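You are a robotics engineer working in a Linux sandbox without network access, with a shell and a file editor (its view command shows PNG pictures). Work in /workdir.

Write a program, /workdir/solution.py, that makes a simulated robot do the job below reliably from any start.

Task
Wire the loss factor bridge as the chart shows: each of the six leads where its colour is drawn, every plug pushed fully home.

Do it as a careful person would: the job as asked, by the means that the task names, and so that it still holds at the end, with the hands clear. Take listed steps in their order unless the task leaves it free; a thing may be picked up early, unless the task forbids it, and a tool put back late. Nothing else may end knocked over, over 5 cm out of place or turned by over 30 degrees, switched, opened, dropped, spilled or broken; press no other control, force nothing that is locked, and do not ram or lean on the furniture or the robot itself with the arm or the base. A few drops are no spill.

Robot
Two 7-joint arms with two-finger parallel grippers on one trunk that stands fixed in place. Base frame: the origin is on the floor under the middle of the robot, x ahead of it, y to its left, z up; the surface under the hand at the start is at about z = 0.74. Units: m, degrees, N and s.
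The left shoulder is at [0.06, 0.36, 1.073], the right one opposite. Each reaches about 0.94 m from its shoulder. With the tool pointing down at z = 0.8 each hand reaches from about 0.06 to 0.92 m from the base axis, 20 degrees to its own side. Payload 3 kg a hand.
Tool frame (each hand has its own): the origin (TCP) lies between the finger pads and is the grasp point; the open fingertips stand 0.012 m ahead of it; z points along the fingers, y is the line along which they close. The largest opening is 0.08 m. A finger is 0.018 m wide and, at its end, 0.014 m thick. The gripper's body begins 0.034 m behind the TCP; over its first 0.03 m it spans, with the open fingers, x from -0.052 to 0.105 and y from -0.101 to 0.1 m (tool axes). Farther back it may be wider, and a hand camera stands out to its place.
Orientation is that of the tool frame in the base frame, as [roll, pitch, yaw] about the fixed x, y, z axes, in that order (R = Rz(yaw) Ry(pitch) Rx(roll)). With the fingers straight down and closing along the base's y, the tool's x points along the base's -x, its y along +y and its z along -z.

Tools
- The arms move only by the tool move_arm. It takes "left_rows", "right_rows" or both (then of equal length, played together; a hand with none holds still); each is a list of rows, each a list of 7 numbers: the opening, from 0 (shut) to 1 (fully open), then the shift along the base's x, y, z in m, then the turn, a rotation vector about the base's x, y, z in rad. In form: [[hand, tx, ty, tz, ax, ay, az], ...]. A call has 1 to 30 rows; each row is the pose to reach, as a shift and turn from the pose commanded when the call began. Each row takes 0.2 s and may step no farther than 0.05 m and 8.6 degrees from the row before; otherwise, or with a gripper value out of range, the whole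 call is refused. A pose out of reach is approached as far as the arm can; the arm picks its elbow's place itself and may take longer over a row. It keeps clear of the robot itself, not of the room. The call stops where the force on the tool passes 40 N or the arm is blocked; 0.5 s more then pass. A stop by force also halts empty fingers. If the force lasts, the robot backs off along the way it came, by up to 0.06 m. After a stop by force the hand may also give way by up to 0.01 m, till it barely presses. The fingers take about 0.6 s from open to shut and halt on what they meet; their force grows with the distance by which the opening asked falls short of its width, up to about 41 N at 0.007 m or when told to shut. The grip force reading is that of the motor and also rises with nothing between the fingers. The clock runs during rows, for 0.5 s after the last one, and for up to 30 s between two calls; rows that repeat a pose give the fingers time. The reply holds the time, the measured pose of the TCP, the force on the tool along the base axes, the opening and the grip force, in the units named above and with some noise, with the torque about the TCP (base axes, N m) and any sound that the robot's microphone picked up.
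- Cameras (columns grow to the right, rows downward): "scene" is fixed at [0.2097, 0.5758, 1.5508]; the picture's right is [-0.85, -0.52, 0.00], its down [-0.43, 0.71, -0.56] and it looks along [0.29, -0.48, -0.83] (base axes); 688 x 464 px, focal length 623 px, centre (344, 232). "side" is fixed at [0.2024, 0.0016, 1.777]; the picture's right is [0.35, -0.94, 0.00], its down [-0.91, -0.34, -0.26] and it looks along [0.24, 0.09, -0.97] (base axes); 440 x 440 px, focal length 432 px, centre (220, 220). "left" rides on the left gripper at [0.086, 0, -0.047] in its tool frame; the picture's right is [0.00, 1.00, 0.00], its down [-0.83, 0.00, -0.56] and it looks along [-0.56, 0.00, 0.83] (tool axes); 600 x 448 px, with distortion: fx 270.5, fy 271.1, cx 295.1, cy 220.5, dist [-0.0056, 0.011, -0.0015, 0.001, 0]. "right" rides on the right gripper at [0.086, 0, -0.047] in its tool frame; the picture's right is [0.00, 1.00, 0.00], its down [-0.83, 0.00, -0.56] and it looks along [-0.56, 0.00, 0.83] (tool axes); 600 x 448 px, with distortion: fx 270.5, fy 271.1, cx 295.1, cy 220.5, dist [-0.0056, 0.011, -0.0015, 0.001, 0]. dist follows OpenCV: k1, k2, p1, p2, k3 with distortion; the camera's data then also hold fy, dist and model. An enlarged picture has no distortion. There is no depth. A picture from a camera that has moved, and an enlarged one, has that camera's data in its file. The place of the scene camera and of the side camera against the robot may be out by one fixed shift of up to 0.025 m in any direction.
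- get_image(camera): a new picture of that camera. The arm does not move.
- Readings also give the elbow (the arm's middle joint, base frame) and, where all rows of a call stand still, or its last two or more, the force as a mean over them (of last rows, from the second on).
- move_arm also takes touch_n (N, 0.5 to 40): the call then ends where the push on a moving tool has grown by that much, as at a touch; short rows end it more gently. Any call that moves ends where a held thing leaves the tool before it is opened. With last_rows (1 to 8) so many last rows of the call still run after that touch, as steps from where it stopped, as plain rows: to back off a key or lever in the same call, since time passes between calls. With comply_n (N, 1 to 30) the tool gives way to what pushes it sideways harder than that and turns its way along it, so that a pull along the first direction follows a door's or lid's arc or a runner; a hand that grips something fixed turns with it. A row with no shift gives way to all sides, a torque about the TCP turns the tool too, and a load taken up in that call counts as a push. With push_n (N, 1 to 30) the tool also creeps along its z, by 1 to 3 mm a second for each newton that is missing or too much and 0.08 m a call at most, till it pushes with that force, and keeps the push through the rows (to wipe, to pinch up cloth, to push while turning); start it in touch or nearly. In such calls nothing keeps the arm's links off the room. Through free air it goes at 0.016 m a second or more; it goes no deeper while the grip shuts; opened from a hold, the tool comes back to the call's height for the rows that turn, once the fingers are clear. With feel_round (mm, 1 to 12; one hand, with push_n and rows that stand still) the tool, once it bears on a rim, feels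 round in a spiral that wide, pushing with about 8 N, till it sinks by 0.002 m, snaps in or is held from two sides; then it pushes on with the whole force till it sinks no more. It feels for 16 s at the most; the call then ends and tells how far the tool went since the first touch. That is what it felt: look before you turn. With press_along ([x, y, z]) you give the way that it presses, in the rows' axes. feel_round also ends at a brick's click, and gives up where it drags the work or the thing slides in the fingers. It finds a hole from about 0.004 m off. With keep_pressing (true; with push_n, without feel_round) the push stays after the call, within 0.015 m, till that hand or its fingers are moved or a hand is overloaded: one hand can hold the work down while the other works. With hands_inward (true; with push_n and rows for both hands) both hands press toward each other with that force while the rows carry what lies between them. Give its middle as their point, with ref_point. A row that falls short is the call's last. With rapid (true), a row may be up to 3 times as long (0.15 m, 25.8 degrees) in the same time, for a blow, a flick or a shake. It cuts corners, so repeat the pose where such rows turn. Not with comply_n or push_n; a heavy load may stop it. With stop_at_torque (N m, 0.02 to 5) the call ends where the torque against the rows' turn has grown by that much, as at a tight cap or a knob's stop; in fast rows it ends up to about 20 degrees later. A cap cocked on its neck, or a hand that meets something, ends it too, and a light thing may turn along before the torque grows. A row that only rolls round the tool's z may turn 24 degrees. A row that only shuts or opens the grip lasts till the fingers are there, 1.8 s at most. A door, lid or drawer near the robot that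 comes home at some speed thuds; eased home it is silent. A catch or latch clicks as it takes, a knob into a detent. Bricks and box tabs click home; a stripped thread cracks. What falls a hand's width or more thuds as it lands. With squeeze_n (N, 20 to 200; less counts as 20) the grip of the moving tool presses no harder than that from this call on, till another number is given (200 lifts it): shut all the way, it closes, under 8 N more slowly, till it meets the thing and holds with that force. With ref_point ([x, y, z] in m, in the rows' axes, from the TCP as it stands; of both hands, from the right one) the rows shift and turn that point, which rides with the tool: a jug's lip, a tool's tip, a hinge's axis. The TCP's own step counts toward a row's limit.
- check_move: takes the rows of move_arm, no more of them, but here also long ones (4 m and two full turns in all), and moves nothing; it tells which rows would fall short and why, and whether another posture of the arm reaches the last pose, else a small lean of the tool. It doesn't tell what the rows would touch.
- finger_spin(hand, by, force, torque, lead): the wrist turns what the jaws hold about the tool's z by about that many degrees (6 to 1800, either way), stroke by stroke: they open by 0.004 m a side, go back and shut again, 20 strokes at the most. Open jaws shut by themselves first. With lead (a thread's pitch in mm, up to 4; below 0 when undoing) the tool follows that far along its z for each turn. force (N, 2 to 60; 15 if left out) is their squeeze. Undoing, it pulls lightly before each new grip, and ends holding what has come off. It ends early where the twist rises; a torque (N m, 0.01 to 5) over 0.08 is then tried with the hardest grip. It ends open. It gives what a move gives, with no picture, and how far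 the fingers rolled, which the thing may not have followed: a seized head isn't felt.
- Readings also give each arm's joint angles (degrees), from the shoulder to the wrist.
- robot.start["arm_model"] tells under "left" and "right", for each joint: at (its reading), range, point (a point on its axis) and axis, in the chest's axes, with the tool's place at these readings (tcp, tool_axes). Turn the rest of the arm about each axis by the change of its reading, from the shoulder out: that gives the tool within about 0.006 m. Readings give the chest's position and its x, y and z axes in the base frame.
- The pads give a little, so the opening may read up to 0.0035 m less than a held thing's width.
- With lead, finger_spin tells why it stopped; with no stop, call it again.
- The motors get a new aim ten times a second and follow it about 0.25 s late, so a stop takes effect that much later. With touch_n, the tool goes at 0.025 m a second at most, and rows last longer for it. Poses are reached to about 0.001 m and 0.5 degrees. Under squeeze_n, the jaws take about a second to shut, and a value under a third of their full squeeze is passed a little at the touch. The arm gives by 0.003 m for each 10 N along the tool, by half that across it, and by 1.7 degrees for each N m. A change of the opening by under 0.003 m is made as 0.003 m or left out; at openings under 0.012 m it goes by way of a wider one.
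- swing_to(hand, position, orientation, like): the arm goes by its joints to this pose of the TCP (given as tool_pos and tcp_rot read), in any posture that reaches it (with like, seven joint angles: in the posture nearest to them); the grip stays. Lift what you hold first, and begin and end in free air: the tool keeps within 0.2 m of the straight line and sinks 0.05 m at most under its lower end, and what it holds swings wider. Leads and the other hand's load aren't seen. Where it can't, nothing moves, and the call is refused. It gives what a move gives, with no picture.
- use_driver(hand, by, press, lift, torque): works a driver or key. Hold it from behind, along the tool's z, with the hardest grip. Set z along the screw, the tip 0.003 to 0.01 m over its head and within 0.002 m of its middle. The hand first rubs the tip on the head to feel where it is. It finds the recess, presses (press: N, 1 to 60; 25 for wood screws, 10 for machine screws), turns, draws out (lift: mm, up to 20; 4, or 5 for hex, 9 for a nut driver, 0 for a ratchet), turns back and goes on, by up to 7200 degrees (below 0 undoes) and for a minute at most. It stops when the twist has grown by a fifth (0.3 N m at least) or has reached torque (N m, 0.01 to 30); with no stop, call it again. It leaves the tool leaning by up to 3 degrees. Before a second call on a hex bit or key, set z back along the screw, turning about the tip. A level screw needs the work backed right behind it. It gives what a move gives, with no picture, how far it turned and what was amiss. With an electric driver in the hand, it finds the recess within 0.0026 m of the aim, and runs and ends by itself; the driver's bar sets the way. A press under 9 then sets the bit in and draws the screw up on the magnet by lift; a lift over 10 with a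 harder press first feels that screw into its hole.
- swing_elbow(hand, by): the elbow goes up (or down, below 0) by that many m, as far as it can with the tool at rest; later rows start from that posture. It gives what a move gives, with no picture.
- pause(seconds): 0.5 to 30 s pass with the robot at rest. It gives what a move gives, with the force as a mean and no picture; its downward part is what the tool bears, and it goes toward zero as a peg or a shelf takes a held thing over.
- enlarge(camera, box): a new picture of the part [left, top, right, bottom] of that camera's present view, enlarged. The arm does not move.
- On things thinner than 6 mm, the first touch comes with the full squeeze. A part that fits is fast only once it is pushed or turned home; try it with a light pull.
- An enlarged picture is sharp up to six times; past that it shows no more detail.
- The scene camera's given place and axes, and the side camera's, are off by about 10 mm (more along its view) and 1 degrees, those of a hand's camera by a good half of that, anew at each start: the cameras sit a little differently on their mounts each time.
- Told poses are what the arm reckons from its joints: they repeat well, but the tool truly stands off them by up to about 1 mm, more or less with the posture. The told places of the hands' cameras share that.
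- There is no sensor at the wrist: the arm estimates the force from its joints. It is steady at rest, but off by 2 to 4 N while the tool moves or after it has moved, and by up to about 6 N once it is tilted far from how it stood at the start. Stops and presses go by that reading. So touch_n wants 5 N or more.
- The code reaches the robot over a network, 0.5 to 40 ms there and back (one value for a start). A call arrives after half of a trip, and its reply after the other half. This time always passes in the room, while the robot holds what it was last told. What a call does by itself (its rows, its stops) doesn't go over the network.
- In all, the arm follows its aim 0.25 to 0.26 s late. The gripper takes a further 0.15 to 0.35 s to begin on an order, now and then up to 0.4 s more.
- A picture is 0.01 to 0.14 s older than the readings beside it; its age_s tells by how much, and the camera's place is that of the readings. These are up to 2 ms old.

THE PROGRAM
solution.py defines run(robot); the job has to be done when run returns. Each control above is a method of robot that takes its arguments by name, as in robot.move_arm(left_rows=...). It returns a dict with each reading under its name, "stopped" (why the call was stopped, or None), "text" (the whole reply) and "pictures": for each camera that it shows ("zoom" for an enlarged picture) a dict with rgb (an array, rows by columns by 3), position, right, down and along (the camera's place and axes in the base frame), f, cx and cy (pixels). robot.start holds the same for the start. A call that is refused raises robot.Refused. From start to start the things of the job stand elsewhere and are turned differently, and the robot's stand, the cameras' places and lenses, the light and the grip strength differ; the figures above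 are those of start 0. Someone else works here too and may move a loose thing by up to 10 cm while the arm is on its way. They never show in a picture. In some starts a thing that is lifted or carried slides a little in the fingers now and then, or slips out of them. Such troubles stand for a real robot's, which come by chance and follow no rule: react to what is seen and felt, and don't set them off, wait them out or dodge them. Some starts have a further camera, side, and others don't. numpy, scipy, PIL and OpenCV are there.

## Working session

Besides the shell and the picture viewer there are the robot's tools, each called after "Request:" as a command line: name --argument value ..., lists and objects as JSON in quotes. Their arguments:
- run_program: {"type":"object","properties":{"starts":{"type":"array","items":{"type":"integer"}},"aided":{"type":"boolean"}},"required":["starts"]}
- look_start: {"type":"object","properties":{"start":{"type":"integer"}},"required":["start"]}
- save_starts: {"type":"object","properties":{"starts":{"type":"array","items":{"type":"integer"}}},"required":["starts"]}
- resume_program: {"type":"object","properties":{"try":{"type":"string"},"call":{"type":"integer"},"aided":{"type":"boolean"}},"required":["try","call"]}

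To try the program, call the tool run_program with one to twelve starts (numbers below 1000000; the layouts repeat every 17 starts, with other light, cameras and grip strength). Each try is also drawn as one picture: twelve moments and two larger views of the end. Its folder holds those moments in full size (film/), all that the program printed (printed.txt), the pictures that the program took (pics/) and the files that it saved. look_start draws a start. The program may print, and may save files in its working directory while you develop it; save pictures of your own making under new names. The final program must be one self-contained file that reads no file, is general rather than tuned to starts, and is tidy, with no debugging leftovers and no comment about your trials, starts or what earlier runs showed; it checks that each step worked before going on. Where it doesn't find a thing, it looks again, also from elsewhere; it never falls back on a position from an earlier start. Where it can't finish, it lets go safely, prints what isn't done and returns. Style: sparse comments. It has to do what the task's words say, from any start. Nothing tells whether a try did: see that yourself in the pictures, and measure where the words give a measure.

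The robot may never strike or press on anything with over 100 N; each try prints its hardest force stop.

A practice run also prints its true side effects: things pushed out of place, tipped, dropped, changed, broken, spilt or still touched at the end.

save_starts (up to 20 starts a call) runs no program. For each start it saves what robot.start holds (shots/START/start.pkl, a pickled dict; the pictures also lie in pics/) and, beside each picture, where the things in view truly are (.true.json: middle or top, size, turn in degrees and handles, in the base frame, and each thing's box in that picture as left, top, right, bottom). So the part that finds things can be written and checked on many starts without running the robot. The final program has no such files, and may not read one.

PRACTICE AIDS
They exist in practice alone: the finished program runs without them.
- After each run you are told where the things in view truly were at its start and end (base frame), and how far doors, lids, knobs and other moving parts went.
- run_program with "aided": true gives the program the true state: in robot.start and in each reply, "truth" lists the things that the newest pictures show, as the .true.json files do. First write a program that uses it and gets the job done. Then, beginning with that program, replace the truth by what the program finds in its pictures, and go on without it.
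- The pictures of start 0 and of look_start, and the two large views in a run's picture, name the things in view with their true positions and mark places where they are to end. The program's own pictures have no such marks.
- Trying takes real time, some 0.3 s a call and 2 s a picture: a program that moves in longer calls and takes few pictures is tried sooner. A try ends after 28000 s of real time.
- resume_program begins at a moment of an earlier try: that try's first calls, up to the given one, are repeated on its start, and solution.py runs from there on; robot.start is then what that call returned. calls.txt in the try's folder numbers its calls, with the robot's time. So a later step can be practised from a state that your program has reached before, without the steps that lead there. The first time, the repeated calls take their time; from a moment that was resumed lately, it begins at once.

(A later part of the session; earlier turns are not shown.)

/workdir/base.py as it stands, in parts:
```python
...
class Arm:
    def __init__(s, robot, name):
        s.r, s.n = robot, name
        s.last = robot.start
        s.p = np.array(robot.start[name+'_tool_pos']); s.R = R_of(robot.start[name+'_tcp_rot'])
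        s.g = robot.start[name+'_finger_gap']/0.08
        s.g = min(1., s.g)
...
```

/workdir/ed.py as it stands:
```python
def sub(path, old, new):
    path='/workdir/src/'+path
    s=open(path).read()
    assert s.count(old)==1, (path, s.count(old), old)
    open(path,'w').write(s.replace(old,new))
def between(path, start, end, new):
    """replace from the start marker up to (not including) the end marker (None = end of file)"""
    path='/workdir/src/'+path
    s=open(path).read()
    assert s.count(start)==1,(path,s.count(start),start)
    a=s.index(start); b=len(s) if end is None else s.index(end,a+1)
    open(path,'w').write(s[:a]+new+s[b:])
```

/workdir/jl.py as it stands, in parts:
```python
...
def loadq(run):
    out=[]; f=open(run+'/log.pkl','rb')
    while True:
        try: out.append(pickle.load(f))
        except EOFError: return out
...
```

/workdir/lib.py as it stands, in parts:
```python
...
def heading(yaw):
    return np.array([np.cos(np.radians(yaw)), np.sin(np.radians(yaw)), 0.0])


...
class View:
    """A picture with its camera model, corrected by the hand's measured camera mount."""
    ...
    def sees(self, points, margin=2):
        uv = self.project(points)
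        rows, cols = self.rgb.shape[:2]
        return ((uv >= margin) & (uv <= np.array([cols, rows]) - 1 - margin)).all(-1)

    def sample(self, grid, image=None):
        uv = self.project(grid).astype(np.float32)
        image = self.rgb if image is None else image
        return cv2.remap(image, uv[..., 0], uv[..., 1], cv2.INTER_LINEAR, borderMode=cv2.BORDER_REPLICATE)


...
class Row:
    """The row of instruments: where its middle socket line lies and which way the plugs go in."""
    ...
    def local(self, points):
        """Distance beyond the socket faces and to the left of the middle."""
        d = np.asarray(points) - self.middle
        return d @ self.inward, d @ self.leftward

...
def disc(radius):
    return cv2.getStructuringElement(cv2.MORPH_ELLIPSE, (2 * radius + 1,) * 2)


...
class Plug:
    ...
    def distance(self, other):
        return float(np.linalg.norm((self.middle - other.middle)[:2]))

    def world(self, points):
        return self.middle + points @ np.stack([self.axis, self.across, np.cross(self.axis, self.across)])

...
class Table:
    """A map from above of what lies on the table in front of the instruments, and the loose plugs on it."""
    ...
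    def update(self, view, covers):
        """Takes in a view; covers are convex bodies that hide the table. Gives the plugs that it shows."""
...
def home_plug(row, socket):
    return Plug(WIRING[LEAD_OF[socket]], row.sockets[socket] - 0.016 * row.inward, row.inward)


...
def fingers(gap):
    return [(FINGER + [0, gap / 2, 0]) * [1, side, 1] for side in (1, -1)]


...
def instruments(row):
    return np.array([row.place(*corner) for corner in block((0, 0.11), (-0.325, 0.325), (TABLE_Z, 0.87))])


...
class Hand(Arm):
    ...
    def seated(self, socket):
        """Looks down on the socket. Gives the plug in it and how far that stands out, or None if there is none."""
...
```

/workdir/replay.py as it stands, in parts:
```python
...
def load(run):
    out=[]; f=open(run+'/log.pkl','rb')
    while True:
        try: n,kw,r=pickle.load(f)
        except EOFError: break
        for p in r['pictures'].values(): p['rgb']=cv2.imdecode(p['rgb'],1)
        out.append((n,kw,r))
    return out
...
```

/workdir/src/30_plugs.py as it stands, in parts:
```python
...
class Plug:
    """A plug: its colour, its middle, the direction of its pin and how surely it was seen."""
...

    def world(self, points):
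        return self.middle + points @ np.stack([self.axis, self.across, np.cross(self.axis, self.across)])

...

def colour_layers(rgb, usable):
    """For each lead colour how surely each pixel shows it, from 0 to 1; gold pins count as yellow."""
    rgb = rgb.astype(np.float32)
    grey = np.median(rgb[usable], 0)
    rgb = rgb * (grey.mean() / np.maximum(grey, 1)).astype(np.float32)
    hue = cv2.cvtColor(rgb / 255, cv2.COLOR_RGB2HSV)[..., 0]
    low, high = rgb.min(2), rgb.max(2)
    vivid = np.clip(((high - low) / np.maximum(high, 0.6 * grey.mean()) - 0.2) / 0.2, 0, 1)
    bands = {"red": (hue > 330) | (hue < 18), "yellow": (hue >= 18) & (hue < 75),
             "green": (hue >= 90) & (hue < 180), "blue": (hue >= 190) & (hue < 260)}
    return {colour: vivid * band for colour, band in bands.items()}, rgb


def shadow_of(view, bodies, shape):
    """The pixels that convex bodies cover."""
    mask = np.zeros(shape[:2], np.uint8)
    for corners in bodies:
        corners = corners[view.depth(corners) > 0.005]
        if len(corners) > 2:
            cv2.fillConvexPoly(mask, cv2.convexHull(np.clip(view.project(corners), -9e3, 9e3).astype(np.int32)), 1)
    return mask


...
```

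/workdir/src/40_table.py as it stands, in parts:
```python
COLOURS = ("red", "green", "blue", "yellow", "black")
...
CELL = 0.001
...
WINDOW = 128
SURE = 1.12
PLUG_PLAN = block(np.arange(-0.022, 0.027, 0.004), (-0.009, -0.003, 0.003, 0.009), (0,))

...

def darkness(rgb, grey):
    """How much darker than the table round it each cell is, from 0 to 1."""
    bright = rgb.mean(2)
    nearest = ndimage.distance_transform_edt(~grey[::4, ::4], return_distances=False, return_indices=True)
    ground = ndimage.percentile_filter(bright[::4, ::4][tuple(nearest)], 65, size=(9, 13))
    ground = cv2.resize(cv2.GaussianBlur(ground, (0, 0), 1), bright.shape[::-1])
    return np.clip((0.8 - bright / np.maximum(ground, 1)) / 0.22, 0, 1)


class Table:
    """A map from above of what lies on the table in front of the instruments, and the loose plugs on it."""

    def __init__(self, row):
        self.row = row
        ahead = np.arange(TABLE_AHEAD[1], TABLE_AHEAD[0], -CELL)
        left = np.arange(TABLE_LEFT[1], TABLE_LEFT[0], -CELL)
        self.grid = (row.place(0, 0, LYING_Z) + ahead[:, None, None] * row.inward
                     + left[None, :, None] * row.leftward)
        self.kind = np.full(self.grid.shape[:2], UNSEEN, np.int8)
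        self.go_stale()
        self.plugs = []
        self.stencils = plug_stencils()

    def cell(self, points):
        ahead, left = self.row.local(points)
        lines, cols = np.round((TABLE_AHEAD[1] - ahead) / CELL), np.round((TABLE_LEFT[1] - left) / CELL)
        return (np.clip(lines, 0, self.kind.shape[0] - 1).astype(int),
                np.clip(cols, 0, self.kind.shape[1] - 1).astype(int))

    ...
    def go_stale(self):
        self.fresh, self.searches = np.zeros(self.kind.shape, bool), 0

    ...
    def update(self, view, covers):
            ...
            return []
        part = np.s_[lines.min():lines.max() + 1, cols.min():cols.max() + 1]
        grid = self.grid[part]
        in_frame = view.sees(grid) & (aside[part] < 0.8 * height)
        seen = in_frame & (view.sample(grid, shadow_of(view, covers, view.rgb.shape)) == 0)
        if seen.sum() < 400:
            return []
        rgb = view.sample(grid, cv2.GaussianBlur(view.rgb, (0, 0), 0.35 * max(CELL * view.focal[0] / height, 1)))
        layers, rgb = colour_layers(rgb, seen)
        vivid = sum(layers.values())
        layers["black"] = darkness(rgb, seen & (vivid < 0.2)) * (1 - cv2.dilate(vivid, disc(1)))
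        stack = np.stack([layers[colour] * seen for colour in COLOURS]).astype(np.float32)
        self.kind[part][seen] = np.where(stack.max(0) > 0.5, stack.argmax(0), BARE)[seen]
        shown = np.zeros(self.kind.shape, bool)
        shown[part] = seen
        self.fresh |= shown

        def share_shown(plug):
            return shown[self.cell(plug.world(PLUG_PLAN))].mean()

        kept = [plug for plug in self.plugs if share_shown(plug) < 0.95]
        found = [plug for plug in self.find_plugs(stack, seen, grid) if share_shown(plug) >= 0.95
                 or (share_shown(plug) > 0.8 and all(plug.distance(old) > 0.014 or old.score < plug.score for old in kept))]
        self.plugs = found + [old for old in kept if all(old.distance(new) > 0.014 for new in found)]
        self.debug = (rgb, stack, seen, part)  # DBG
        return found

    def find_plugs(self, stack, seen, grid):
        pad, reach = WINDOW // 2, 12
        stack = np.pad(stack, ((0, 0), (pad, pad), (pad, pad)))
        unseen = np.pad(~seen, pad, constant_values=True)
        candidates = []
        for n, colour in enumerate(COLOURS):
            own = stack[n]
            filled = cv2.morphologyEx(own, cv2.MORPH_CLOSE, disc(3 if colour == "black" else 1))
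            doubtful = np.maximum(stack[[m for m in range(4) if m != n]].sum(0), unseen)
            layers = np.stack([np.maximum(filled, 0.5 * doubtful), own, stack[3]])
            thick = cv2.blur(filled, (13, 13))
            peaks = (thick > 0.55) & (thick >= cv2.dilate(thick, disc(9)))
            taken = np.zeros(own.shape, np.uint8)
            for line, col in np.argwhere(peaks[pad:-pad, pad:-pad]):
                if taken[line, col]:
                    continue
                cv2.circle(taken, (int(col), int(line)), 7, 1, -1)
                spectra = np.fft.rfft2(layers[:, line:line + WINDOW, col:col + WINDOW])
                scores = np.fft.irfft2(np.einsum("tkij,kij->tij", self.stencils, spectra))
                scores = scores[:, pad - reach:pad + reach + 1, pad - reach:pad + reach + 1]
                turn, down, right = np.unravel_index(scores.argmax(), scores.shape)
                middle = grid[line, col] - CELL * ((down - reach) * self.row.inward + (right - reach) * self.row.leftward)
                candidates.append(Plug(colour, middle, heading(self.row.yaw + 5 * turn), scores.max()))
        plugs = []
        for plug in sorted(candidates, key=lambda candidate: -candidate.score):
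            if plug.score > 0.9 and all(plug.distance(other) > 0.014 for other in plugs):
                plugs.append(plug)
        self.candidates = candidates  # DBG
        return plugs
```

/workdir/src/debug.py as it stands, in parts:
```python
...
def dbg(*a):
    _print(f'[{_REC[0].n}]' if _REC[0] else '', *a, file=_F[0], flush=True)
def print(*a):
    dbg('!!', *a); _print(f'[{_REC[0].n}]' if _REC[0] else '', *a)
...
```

View /workdir/v/a.png

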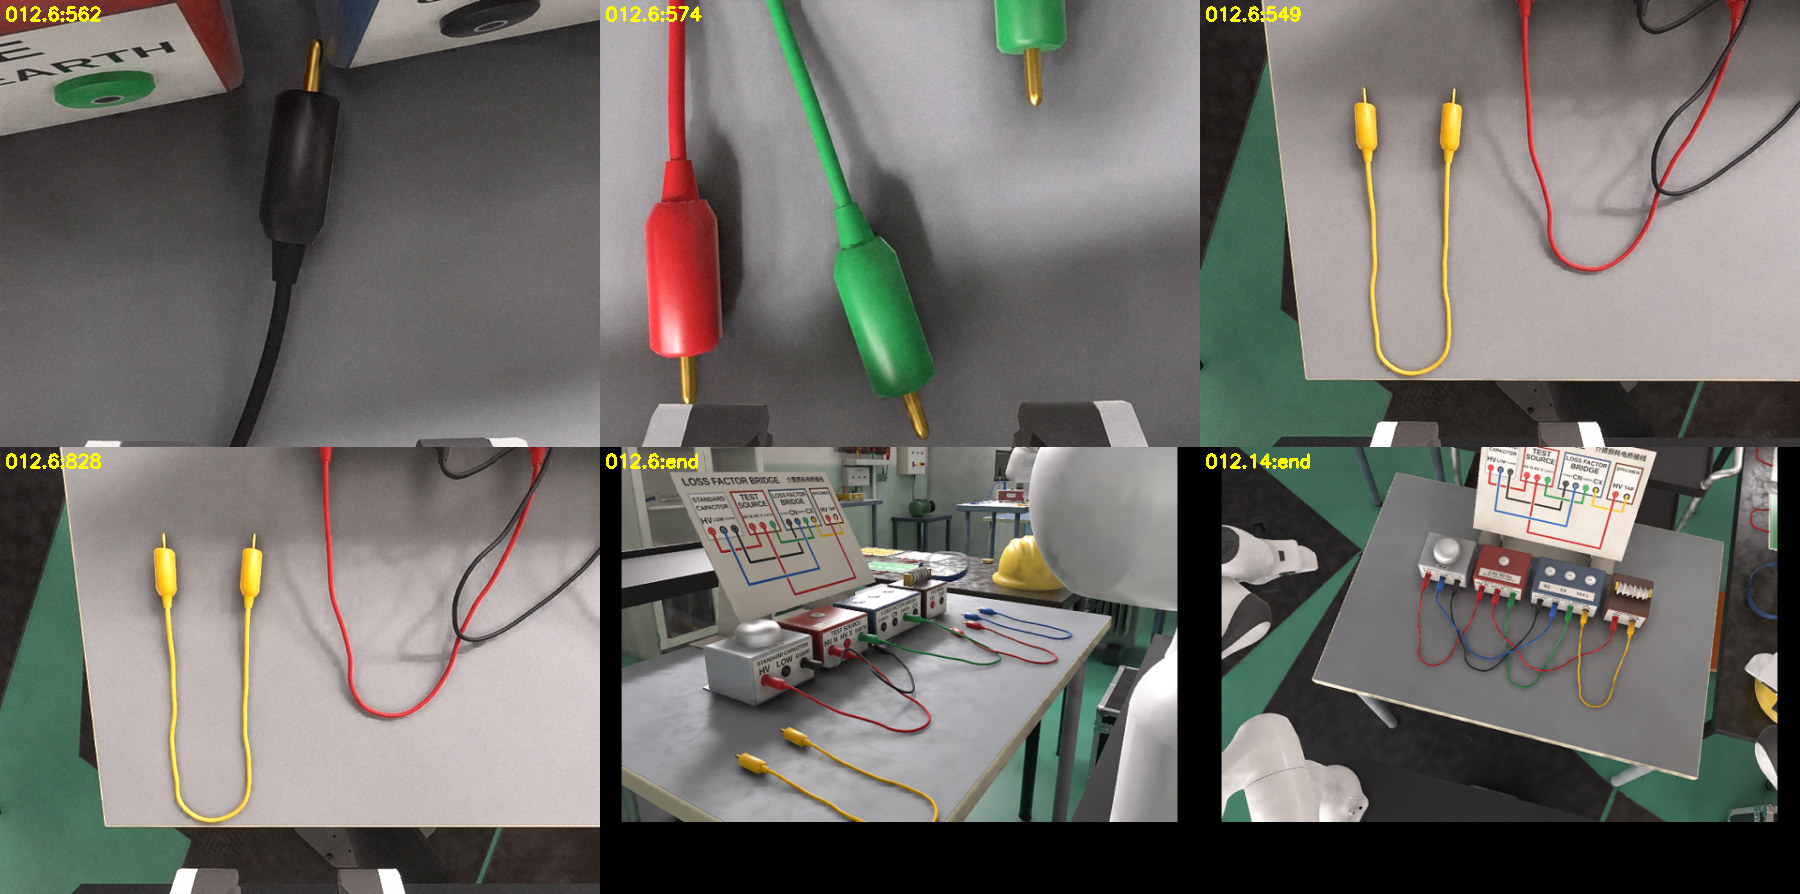

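```bash
cd /workdir && cat src/20_sockets.py | sed -n 1,154p; cat replay.py jl.py mklib.sh; head -8 runs/012_start6/dbg.txt
```

```text
class Row:
    """The row of instruments: where its middle socket line lies and which way the plugs go in."""

    def __init__(self, pose):
        self.pose = np.array(pose, float)
        self.middle = self.pose[:3]
        self.yaw = float(np.degrees(self.pose[3]))
        self.inward, self.leftward = heading(self.yaw), heading(self.yaw + 90)
        self.sockets = self.middle + np.outer(SOCKET_SPOTS, self.leftward)

    def local(self, points):
        """Distance beyond the socket faces and to the left of the middle."""
        d = np.asarray(points) - self.middle
        return d @ self.inward, d @ self.leftward

    def place(self, ahead, left, z):
        return np.r_[(self.middle + ahead * self.inward + left * self.leftward)[:2], z]


def disc(radius):
    return cv2.getStructuringElement(cv2.MORPH_ELLIPSE, (2 * radius + 1,) * 2)


def socket_spots(view):
    """Round red, green or black spots on white panels, as (view, pixel, place at socket height, colour)."""
    rgb = cv2.GaussianBlur(view.rgb, (0, 0), 0.7).astype(np.float32)
    low, high = rgb.min(2), rgb.max(2)
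    paper = cv2.morphologyEx(low, cv2.MORPH_CLOSE, np.ones((61, 61), np.uint8))
    ink = ((low < 0.55 * paper) | (low < 0.6 * high)).astype(np.uint8)
    found = []
    contours, tree = cv2.findContours(ink, cv2.RETR_CCOMP, cv2.CHAIN_APPROX_NONE)
    for contour, links in zip(contours, tree[0] if contours else []):
        area = cv2.contourArea(contour)
        if links[3] >= 0 or not 60 < area < 4000:
            continue
        blob = cv2.drawContours(np.zeros_like(ink), [contour], -1, 1, -1)
        blob = cv2.morphologyEx(blob, cv2.MORPH_OPEN, disc(int(0.25 * np.sqrt(area))))
        if blob.sum() < 0.5 * area:
            continue
        contour = max(cv2.findContours(blob, cv2.RETR_EXTERNAL, cv2.CHAIN_APPROX_NONE)[0], key=len)
        if len(contour) < 12:
            continue
        pixel, sizes, _ = cv2.fitEllipse(contour)
        place = view.on_level(pixel, SOCKET_Z)[0]
        width = np.sqrt(sizes[0] * sizes[1]) * view.depth(place) / view.focal[0]
        roundness = cv2.contourArea(contour) / (np.pi * sizes[0] * sizes[1] / 4)
        if 0.014 < width < 0.028 and roundness > 0.93 and min(sizes) > 0.45 * max(sizes) and place[0] < 1.0:
            r, g, b = np.median(rgb[blob > 0], 0)
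            found.append((view, pixel, place, "red" if r > 1.5 * g else "green" if g > 1.3 * r else "black"))
    return found


def match_row(spots):
    """Lays the row's pattern over the spots; gives the row and the (view, socket, pixel) sightings."""
    best = (0, None, [])
    places = np.array([spot[2] for spot in spots])
    fits = np.array([[spot[3] == colour for colour in SOCKET_COLOURS] for spot in spots])
    pairs = [(i, k) for i in range(len(spots)) for k in range(12) if fits[i, k]]
    for (i, k), (j, m) in itertools.product(pairs, pairs):
        if m < k + 4:
            continue
        leftward = (places[i] - places[j]) / (SOCKET_SPOTS[k] - SOCKET_SPOTS[m])
        if abs(np.linalg.norm(leftward) - 1) > 0.12 or leftward[1] < 0.6:
            continue
        middle = places[i] - SOCKET_SPOTS[k] * leftward
        misses = np.linalg.norm(places[:, None] - middle - np.outer(SOCKET_SPOTS, leftward), axis=2)
        hits = fits & (misses < 0.008)
        if hits.any(0).sum() > best[0]:
            best = (hits.any(0).sum(), Row([*middle, np.radians(yaw_of(leftward) - 90)]),
                    [(spots[n][0], socket, spots[n][1]) for n, socket in zip(*np.nonzero(hits))])
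    return best[1:] if best[0] >= 9 else (None, [])


def find_ring(view, guess, inward, reach):
    """The pixel of the bright ring round a socket's hole within reach of the guess, or None."""
    pitch = 0.00015
    if unit(guess - view.position) @ inward < 0.3 or not view.sees(guess, 8):
        return None
    across = np.cross(inward, UP)
    half, search = 30, int(reach / pitch)
    ticks = np.arange(-half - search, half + search + 1) * pitch
    patch = view.sample(guess + ticks[None, :, None] * across - ticks[:, None, None] * UP)
    radius = np.hypot(*np.meshgrid(*[np.arange(-half, half + 1) * pitch] * 2))
    ring = np.exp(-((radius - 0.0028) / 0.0004) ** 2) - 0.5 * (radius < 0.0023)
    score = cv2.matchTemplate(patch.min(2).astype(np.float32), ring.astype(np.float32), cv2.TM_CCOEFF_NORMED)
    _, best, _, (col, line) = cv2.minMaxLoc(score)
    if best < 0.6 or not (0 < col < 2 * search and 0 < line < 2 * search):
        return None
    place = guess + (col - search) * pitch * across - (line - search) * pitch * UP
    return view.project(place) if view.sees(place, 6) else None


def ring_sightings(views, row, reach):
    found = [(view, k, find_ring(view, row.sockets[k], row.inward, reach)) for view in views for k in range(12)]
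    return [sighting for sighting in found if sighting[2] is not None]


def adjust(arm, sightings):
    """Fits the arm's camera mount and its idea of the row to the sightings; gives the typical misfit."""
    views = list({id(view): view for view, _, _ in sightings}.values())
    groups = [(view, [k for v, k, _ in sightings if v is view], np.array([uv for v, _, uv in sightings if v is view]))
              for view in views]

    def misfits(x):
        sockets, parts = Row(x[6:]).sockets, []
        for view, numbers, pixels in groups:
            view.set_mount(x[:6])
            points = sockets[numbers]
            parts.append(((view.project(points) - pixels) * view.depth(points)[:, None] / view.focal).ravel())
        return np.concatenate(parts)

    def residuals(x):
        return np.r_[x[:3] / 0.015, x[3:6] / 0.01, (x[8] - SOCKET_Z) / 0.001, misfits(x) / 0.0006]

    x = least_squares(residuals, np.r_[arm.mount, arm.row.pose], loss="soft_l1", x_scale=0.001).x
    arm.mount, arm.row = x[:6], Row(x[6:])
    return float(np.median(np.abs(misfits(x))))


def find_row(arm):
    """Looks at the instruments from the front, from several places if need be, until the row is found."""
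    for x, y, z in ((0.44, 0.0, 0.96), (0.40, 0.12, 1.0), (0.48, -0.10, 0.98), (0.52, 0.2, 0.94)):
        arm.go((x, y * arm.side + 0.02, z), (180 * arm.side, -22, 0), rest=2)
        views = [arm.picture([left, 50, left + 300, 274]) for left in (0, 150, 300)]
        arm.row, sightings = match_row([spot for view in views for spot in socket_spots(view)])
        if arm.row:
            adjust(arm, sightings)
            return views
    raise Trouble("the sockets were not found")


def calibrate(arm, views):
    """Views the arm's near sockets from several sides to learn how its camera truly sits."""
    own = np.arange(0, 7) if arm.side > 0 else np.arange(5, 12)
    sightings = ring_sightings(views, arm.row, 0.008)
    for yaw, tilt, roll, distance, lift in ((150, -10, 0, 0.27, -12), (35, 45, 0, 0.24, 26), (0, 50, 20, 0.24, 24),
                                            (0, 50, -20, 0.24, 24), (0, 35, 0, 0.19, 31)):
        angles = (arm.row.yaw + yaw * arm.side, tilt, roll * arm.side)
        spot = arm.aimed(arm.row.sockets[own].mean(0), distance, angles, lift)
        if abs(angles[0] - arm.angles[0]) > 80:
            arm.take_posture()
        arm.go(spot, angles, rest=2)
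        views = views + [arm.close_up(arm.row.sockets[own], 0.015)]
        sightings += ring_sightings(views[-1:], arm.row, 0.018)
        if sightings:
            adjust(arm, sightings)
    for view in views:
        view.set_mount(arm.mount)
    sightings = ring_sightings(views, arm.row, 0.003)
    if len({id(view) for view, _, _ in sightings}) < 5 or adjust(arm, sightings) > 0.0006:
        raise Trouble(f"the {arm.name} camera could not be calibrated")
    dbg(arm.name, len(sightings), round(adjust(arm, sightings)*1000, 2), np.degrees(arm.mount[:3]).round(2), (arm.mount[3:]*1000).round(1), arm.row.pose)  # DBG
import pickle, cv2, numpy as np, glob
def load(run):
    out=[]; f=open(run+'/log.pkl','rb')
    while True:
        try: n,kw,r=pickle.load(f)
        except EOFError: break
        for p in r['pictures'].values(): p['rgb']=cv2.imdecode(p['rgb'],1)
        out.append((n,kw,r))
    return out
def pic(L,i): return list(L[i][2]['pictures'].values())[0]
import sys,pickle,numpy as np
from replay import *
np.set_printoptions(precision=3,suppress=True,linewidth=220)
def loadq(run):
    out=[]; f=open(run+'/log.pkl','rb')
    while True:
        try: out.append(pickle.load(f))
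        except EOFError: return out
if __name__=='__main__':
    L=loadq(sys.argv[1]); h=sys.argv[2]
    for rg in sys.argv[3:]:
        a,b=map(int,rg.split('-'))
        for i in range(a,b+1):
            n,kw,r=L[i]
            if f'{h}_rows' in kw and n=='move_arm' or (n.startswith('swing') and kw['hand']==h):
                print(i,len(kw.get(f'{h}_rows',[])),r['time_s'],r[h+'_tool_pos'],r[h+'_tcp_rot'],np.round(r[h+'_joint angles']).astype(int),r[h+'_wrist_force'],(r['stopped'] or '')[:300])
#!/bin/sh
cat src/[1-8]?_*.py > lib.py
[18] left 53 0.11 [ 0.49 -0.03 -0.05] [ 0.5 -1.   2.5] [ 0.627 -0.084  0.78   0.   ]
[48] right 49 0.04 [0.31 0.45 0.24] [-2.3 -1.8  6.2] [ 0.627 -0.084  0.78  -0.001]
[59] plan 1.62 [(0, 0.0), (2, 0.0), (3, 1.0), (6, 0.0), (4, 0.03), (5, 0.4), (8, 0.0), (10, 0.0)]
[65]    cannot come over left [0.463 0.259 0.759] [-14.975  35.      0.   ] None [-121.    1.  118.  160.  -89.   -5. -108.]
[84] SHIFT 9 yellow [-0.158  0.341] -15 -> [-0.1    0.375] right
[85]    fit [0.471 0.256 0.749] yaw -14.2 pitch -1.1 agree 1.00 1.00 score 1.62
[85]    grip 0 35 -14 0.006 0.0022 cost 2.12
[88]    gap 0.0151 26.1 [-0.     0.     0.001] [0.2892, -0.1291, 1.098]
```

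```bash
cd /workdir && cat > ds.py <<'EOF'
"""dataset of table pictures from logged runs: ds.py 011 012 -> ds/RUN.pkl"""
import sys,re,glob,pickle,os,numpy as np,cv2
from jl import loadq
os.makedirs('ds',exist_ok=True)
def nums(s): return np.array([float(v) for v in s.split()])
def build(run):
    mounts={};rows={};seated=[]
    for l in open(run+'/dbg.txt'):
        if g:=re.match(r'\[\d+\] (left|right) \d+ \S+ \[(.*?)\] \[(.*?)\] \[(.*?)\]',l):
            mounts[g[1]]=np.r_[np.radians(nums(g[2])),nums(g[3])/1000]; rows[g[1]]=nums(g[4])
        if g:=re.match(r'\[(\d+)\] +seated (\d+)',l): seated.append((int(g[1]),int(g[2])))
    L=loadq(run); out=[]
    for i,(n,kw,r) in enumerate(L):
        if n!='enlarge' or kw['camera'] not in mounts: continue
        h=kw['camera']; p=r['pictures']['zoom']
        j=i
        while h+'_finger_gap' not in L[j][2]: j-=1
        q=L[j][2]; gap=q[h+'_finger_gap']
        look=kw['box']==[70,0,530,345]
        nxt=[c for c in seated if c[0]==i]
        if not look and (i<50 or nxt or p['along'][2]>-0.6): continue
        kind='look' if look else 'hover' if gap>0.02 else 'held'
        out.append(dict(run=run.split('/')[1].replace('_start','.'),call=i,kind=kind,pic=p,mount=mounts[h],row=rows['left'],pos=q[h+'_tool_pos'],rot=q[h+'_tcp_rot'],gap=gap,filled=sorted({s for c,s in seated if c<=i})))
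    pickle.dump(out,open('ds/'+run.split('/')[1]+'.pkl','wb')); return out
def items(pat='*'):
    for f in sorted(glob.glob(f'ds/{pat}.pkl')): yield from pickle.load(open(f,'rb'))
def unpack(S,d):
    from scipy.spatial.transform import Rotation
    v=S.View(dict(d['pic'],rgb=cv2.imdecode(d['pic']['rgb'],1)),d['mount']); row=S.Row(d['row'])
    R=Rotation.from_euler('xyz',d['rot'],degrees=True).as_matrix()
    covers=[S.instruments(row)]+[np.array(d['pos'])+part@R.T for part in (*S.fingers(d['gap']),S.PALM)]+[S.home_plug(row,k).world(S.PLUG_BODY*1.2) for k in d['filled']]
    return v,row,covers
if __name__=='__main__':
    for a in sys.argv[1:]:
        for run in sorted(glob.glob(f'runs/{a}_start*')):
            o=build(run); print(run,{k:sum(d['kind']==k for d in o) for k in('look','hover','held')})
EOF
python ds.py 011 012; df -h /workdir | tail -1; du -sh runs
```

```text
runs/011_start0 {'look': 49, 'hover': 20, 'held': 56}
runs/011_start13 {'look': 226, 'hover': 27, 'held': 63}
runs/011_start14 {'look': 17, 'hover': 13, 'held': 22}
runs/012_start10 {'look': 25, 'hover': 2, 'held': 2}
runs/012_start12 {'look': 33, 'hover': 13, 'held': 43}
runs/012_start14 {'look': 50, 'hover': 18, 'held': 54}
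runs/012_start4 {'look': 34, 'hover': 7, 'held': 10}
runs/012_start6 {'look': 63, 'hover': 14, 'held': 27}
runs/012_start9 {'look': 10, 'hover': 5, 'held': 11}
/dev/vda        252G  3.1G   79G   4% /
1.4G	runs
```

```bash
cd /workdir && cat > ev.py <<'EOF'
"""runs the detector over the dataset; caches candidates with crops"""
import sys,pickle,numpy as np,cv2,ds,time
import lib as S
from multiprocessing import Pool
import glob
def work(f):
    out=[];T=None
    for d in pickle.load(open(f,'rb')):
        if d['kind']=='held' or (d['run']=='011.13' and d['kind']=='look' and d['call']%3): continue
        v,row,cov=ds.unpack(S,d)
        if T is None: T=S.Table(row)
        T.plugs=[];T.candidates=[]
        found=T.update(v,cov)
        for p in T.candidates:
            if p.score<0.7: continue
            s=np.arange(0.045,-0.055,-0.0008); t=np.arange(0.028,-0.028,-0.0008)
            g=p.middle+s[:,None,None]*p.axis+t[None,:,None]*p.across
            im=v.sample(g); im[~v.sees(g)]=(255,0,255)
            out.append(dict(run=d['run'],call=d['call'],kind=d['kind'],colour=p.colour,score=float(p.score),at=np.array(row.local(p.middle)),yaw=p.yaw,found=any(p is q for q in found),im=im,dup=any(q.score>p.score and q.distance(p)<0.014 for q in T.candidates),extra=getattr(p,'extra',None)))
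    return out
if __name__=='__main__':
    t=time.time()
    with Pool(2) as P: R=sum(P.map(work,sorted(glob.glob('ds/%s.pkl'%(sys.argv[1] if len(sys.argv)>1 else '*')))),[])
    pickle.dump(R,open('v/cands.pkl','wb')); print(len(R),time.time()-t)
    for c in S.COLOURS:
        sc=np.array([r['score'] for r in R if r['colour']==c and r['found']]); print(c,np.histogram(sc,[.7,.9,1.,1.1,1.2,1.3,1.4,1.5,2])[0])
EOF
cat > evs.py <<'EOF'
import sys,pickle,numpy as np,cv2
R=pickle.load(open('v/cands.pkl','rb'))
sel=[r for r in R if not r['dup'] and eval(sys.argv[1],{},dict(r,np=np))]
seen=set();S=[]
for r in sorted(sel,key=lambda r:-r['score']):
    k=(r['run'],r['colour'],round(r['at'][0]/0.02),round(r['at'][1]/0.02))
    if k not in seen: seen.add(k);S.append(r)
print(len(sel),len(S)); S=S[:int(sys.argv[2]) if len(sys.argv)>2 else 88]
n=22;W,H=72,150
M=np.zeros((H*((len(S)+n-1)//n),W*n,3),np.uint8)
for i,r in enumerate(S):
    y,x=i//n*H,i%n*W; im=r['im'][...,::-1]; M[y+24:y+24+im.shape[0],x:x+im.shape[1]]=np.clip(im*min(2,150/np.median(im)),0,255)
    cv2.putText(M,'%.2f%s%s'%(r['score'],r['colour'][0] if r['colour']!='black' else 'K','' if r['found'] else '-'),(x,y+10),0,0.4,(0,255,255))
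    cv2.putText(M,'%s:%d'%(r['run'][1:],r['call']),(x,y+21),0,0.33,(255,255,255))
cv2.imwrite('v/a.png',M)
EOF
OMP_NUM_THREADS=1 python ev.py && python evs.py "0.85<score<1.3 and (found or colour=='black')" 110
```

```text
7047 86.8186674118042
red [  0  15  17   6   2  10  41 388]
green [  0   0   0   0   0   3   3 244]
blue [  0   1   2   0   1  10  30 177]
yellow [  0  65 105  87   9   7  62 236]
black [  0  35  16   8   8  53 105  71]
460 229
```

View /workdir/v/a.png

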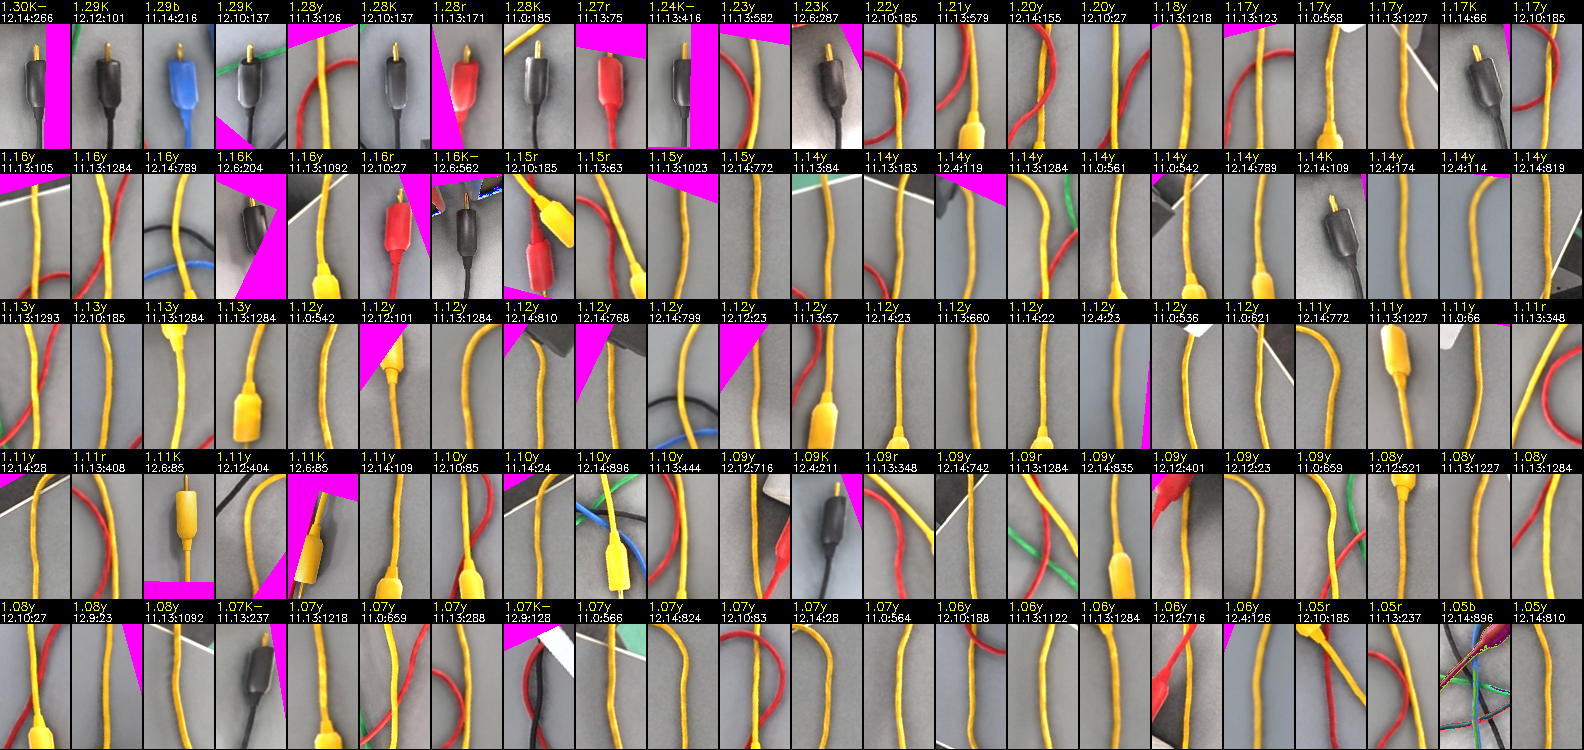

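```bash
cd /workdir && cat ed.py && cat > e1.py <<'EOF'
from ed import *
between('30_plugs.py','def colour_layers','def shadow_of','''def colour_layers(rgb, grey):
    """For each lead colour but black how surely each pixel shows it, from 0 to 1; gold pins count as yellow."""
    rgb = (rgb * (grey.mean() / np.maximum(grey, 1))).astype(np.float32)
    hue = cv2.cvtColor(rgb / 255, cv2.COLOR_RGB2HSV)[..., 0]
    chroma = np.ptp(rgb, axis=2)
    vivid = np.clip((chroma / np.maximum(rgb.max(2), 0.6 * grey.mean()) - 0.2) / 0.2, 0, 1)
    bands = {"red": (hue > 330) | (hue < 18), "yellow": (hue >= 18) & (hue < 75),
             "green": (hue >= 90) & (hue < 180), "blue": (hue >= 190) & (hue < 260)}
    return {colour: band * vivid * np.clip(chroma / (1 + cv2.dilate(chroma * band, disc(3))) / 0.3 - 1.1, 0, 1)
            for colour, band in bands.items()}, vivid


''')
sub('40_table.py','''        layers, rgb = colour_layers(rgb, seen)
        vivid = sum(layers.values())
        layers["black"] = darkness(rgb, seen & (vivid < 0.2)) * (1 - cv2.dilate(vivid, disc(1)))
''','''        layers, vivid = colour_layers(rgb, np.median(rgb[seen], 0))
        layers["black"] = darkness(rgb, seen & (vivid < 0.2)) * (1 - vivid)
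''')
sub('40_table.py','bright = rgb.mean(2)','bright = rgb.mean(2, dtype=np.float32)')
between('40_table.py','        def share_shown','        self.debug','''        def is_shown(plug, share):
            return shown[self.cell(plug.world(PLUG_PLAN))].mean() >= share

        kept = [plug for plug in self.plugs if not is_shown(plug, 0.95)]
        found = [plug for plug in self.find_plugs(stack, seen, grid) if is_shown(plug, 0.95)
                 or (is_shown(plug, 0.8) and all(plug.distance(old) > 0.014 or old.score < plug.score for old in kept))]
        self.plugs = found + [old for old in kept if all(old.distance(new) > 0.014 for new in found)]
''')
sub('40_table.py','np.arange(-0.022, 0.027, 0.004), (-0.009','np.arange(-0.026, 0.019, 0.004), (-0.009')
sub('40_table.py','''            filled = cv2.morphologyEx(own, cv2.MORPH_CLOSE, disc(3 if colour == "black" else 1))
            doubtful = np.maximum(stack[[m for m in range(4) if m != n]].sum(0), unseen)
            layers = np.stack([np.maximum(filled, 0.5 * doubtful), own, stack[3]])
            thick = cv2.blur(filled, (13, 13))
            peaks = (thick > 0.55) & (thick >= cv2.dilate(thick, disc(9)))
''','''            others = np.maximum(np.delete(stack[:4], [n] * (n < 4), 0).sum(0), unseen)
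            filled = cv2.morphologyEx(own, cv2.MORPH_CLOSE, disc(3))
            body = np.minimum(cv2.morphologyEx(np.maximum(filled, others), cv2.MORPH_OPEN, disc(4)),
                              np.maximum((own + 2 * filled) / 3, 0.5 * others))
            layers = np.stack([body, own, np.maximum(stack[3], 0.5 * np.maximum(stack[:3].sum(0), unseen))])
            thick = cv2.blur(np.minimum(body, filled), (13, 13))
            peaks = (thick > 0.5) & (thick >= cv2.dilate(thick, disc(9)))
''')
EOF
python e1.py && ./mklib.sh && OMP_NUM_THREADS=1 python ev.py && python evs.py "0.75<score<1.27 and (found or score>0.9)" 110
```

```text
def sub(path, old, new):
    path='/workdir/src/'+path
    s=open(path).read()
    assert s.count(old)==1, (path, s.count(old), old)
    open(path,'w').write(s.replace(old,new))
def between(path, start, end, new):
    """replace from the start marker up to (not including) the end marker (None = end of file)"""
    path='/workdir/src/'+path
    s=open(path).read()
    assert s.count(start)==1,(path,s.count(start),start)
    a=s.index(start); b=len(s) if end is None else s.index(end,a+1)
    open(path,'w').write(s[:a]+new+s[b:])
4206 67.76792907714844
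red [  0   0   0   1   8  11  12 415]
green [  0   0   0   0   0   6   8 235]
blue [  0   0   0   0   2   9  29 178]
yellow [  0   0   0   0   0   2  11 288]
black [ 0 40 10 12 27 97 65 40]
156 86
```

View /workdir/v/a.png

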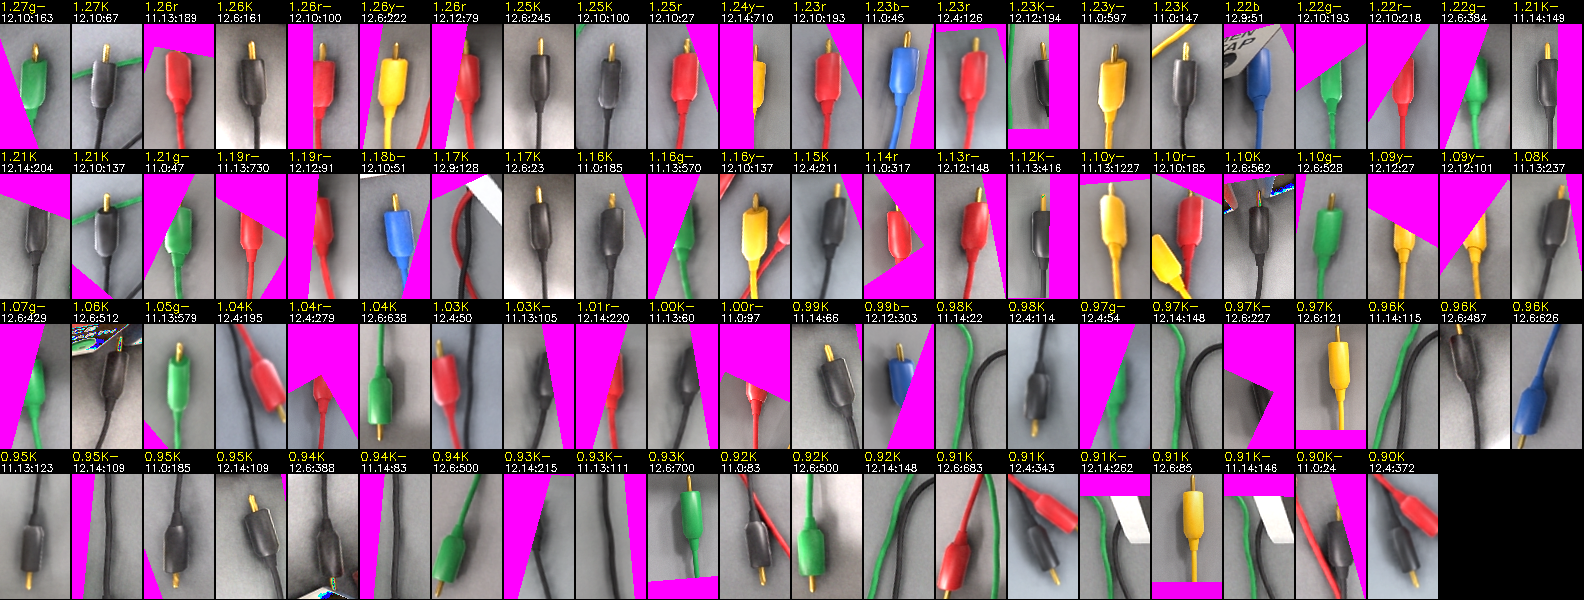

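```bash
cd /workdir && cat > e1.py <<'EOF'
from ed import *
between('40_table.py','def darkness','class Table','''def darkness(rgb, grey):
    """How surely each cell is black rather than table or shadow, from 0 to 1."""
    bright = rgb.mean(2, dtype=np.float32)
    nearest = ndimage.distance_transform_edt(~grey[::4, ::4], return_distances=False, return_indices=True)
    ground = ndimage.percentile_filter(bright[::4, ::4][tuple(nearest)], 65, size=(9, 13))
    ground = cv2.resize(cv2.GaussianBlur(ground, (0, 0), 1), bright.shape[::-1])
    dark = np.maximum(1 - bright / np.maximum(ground, 1), 0)
    darkest = cv2.dilate(dark * grey, disc(5))
    return np.clip((dark - 0.2) / 0.22, 0, 1) * np.clip(dark / (darkest + 0.01) / 0.3 - 1.4, 0, 1)


def thick_parts(layer):
    return cv2.morphologyEx(layer, cv2.MORPH_OPEN, disc(4))


''')
between('40_table.py','    def find_plugs',None,'''    def find_plugs(self, stack, seen, grid):
        pad, reach = WINDOW // 2, 12
        stack = np.pad(stack, ((0, 0), (pad, pad), (pad, pad)))
        unseen = np.pad(~seen, pad, constant_values=True)
        gold = cv2.dilate(stack[COLOURS.index("yellow")], disc(1))
        candidates = []
        for colour, own in zip(COLOURS, stack):
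            others = stack[:4].sum(0) - own * (colour != "black")
            hidden = np.maximum(others - cv2.dilate(thick_parts(others), disc(2)), unseen)
            filled = cv2.morphologyEx(own, cv2.MORPH_CLOSE, disc(3))
            body = np.minimum(thick_parts(np.maximum(filled, hidden)), np.maximum((own + 2 * filled) / 3, 0.5 * hidden))
            layers = np.stack([body, own, np.maximum(gold, 0.4 * hidden)])
            thick = cv2.blur(np.minimum(body, filled), (13, 13))
            peaks = (thick > 0.45) & (thick >= cv2.dilate(thick, disc(9)))
            taken = np.zeros(own.shape, np.uint8)
            for line, col in np.argwhere(peaks[pad:-pad, pad:-pad]):
                if taken[line, col]:
                    continue
                cv2.circle(taken, (int(col), int(line)), 7, 1, -1)
                spectra = np.fft.rfft2(layers[:, line:line + WINDOW, col:col + WINDOW])
                scores = np.fft.irfft2(np.einsum("tkij,kij->tij", self.stencils, spectra))
                scores = scores[:, pad - reach:pad + reach + 1, pad - reach:pad + reach + 1]
                turn, down, right = np.unravel_index(scores.argmax(), scores.shape)
                middle = grid[line, col] - CELL * ((down - reach) * self.row.inward + (right - reach) * self.row.leftward)
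                candidates.append(Plug(colour, middle, heading(self.row.yaw + 5 * turn), scores.max()))
        plugs = []
        for plug in sorted(candidates, key=lambda candidate: -candidate.score):
            if plug.score > 0.85 and not any(map(plug.overlaps, plugs + self.refuted)):
                plugs.append(plug)
        self.candidates = plugs  # DBG
        return plugs
''')
sub('40_table.py','        self.plugs = []\n','        self.plugs = []\n')
sub('40_table.py','self.fresh, self.searches = np.zeros(self.kind.shape, bool), 0','self.fresh, self.searches, self.refuted = np.zeros(self.kind.shape, bool), 0, []')
sub('40_table.py','all(plug.distance(old) > 0.014 or old.score < plug.score for old in kept))]','all(old.score < plug.score for old in kept if plug.overlaps(old)))]')
sub('40_table.py','[old for old in kept if all(old.distance(new) > 0.014 for new in found)]','[old for old in kept if not any(map(old.overlaps, found))]')
sub('30_plugs.py','''    def world(self, points):''','''    def overlaps(self, other):
        mine, theirs = (plug.middle[:2] + np.outer((-0.014, -0.007, 0, 0.007, 0.012), plug.axis[:2]) for plug in (self, other))
        return np.linalg.norm(mine[:, None] - theirs, axis=2).min() < 0.011

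    def world(self, points):''')
EOF
python e1.py && ./mklib.sh && OMP_NUM_THREADS=1 python ev.py && python evs.py "score<1.3 and found" 110
```

```text
1591 69.55695986747742
red [  0   0   0   0   7   3  16 420]
green [  0   0   0   0   0   2   5 241]
blue [  0   0   0   0   1   2   9 206]
yellow [  0   0   0   0   0   2   4 296]
black [ 6  7  5  8 15 48 89 78]
49 28
```

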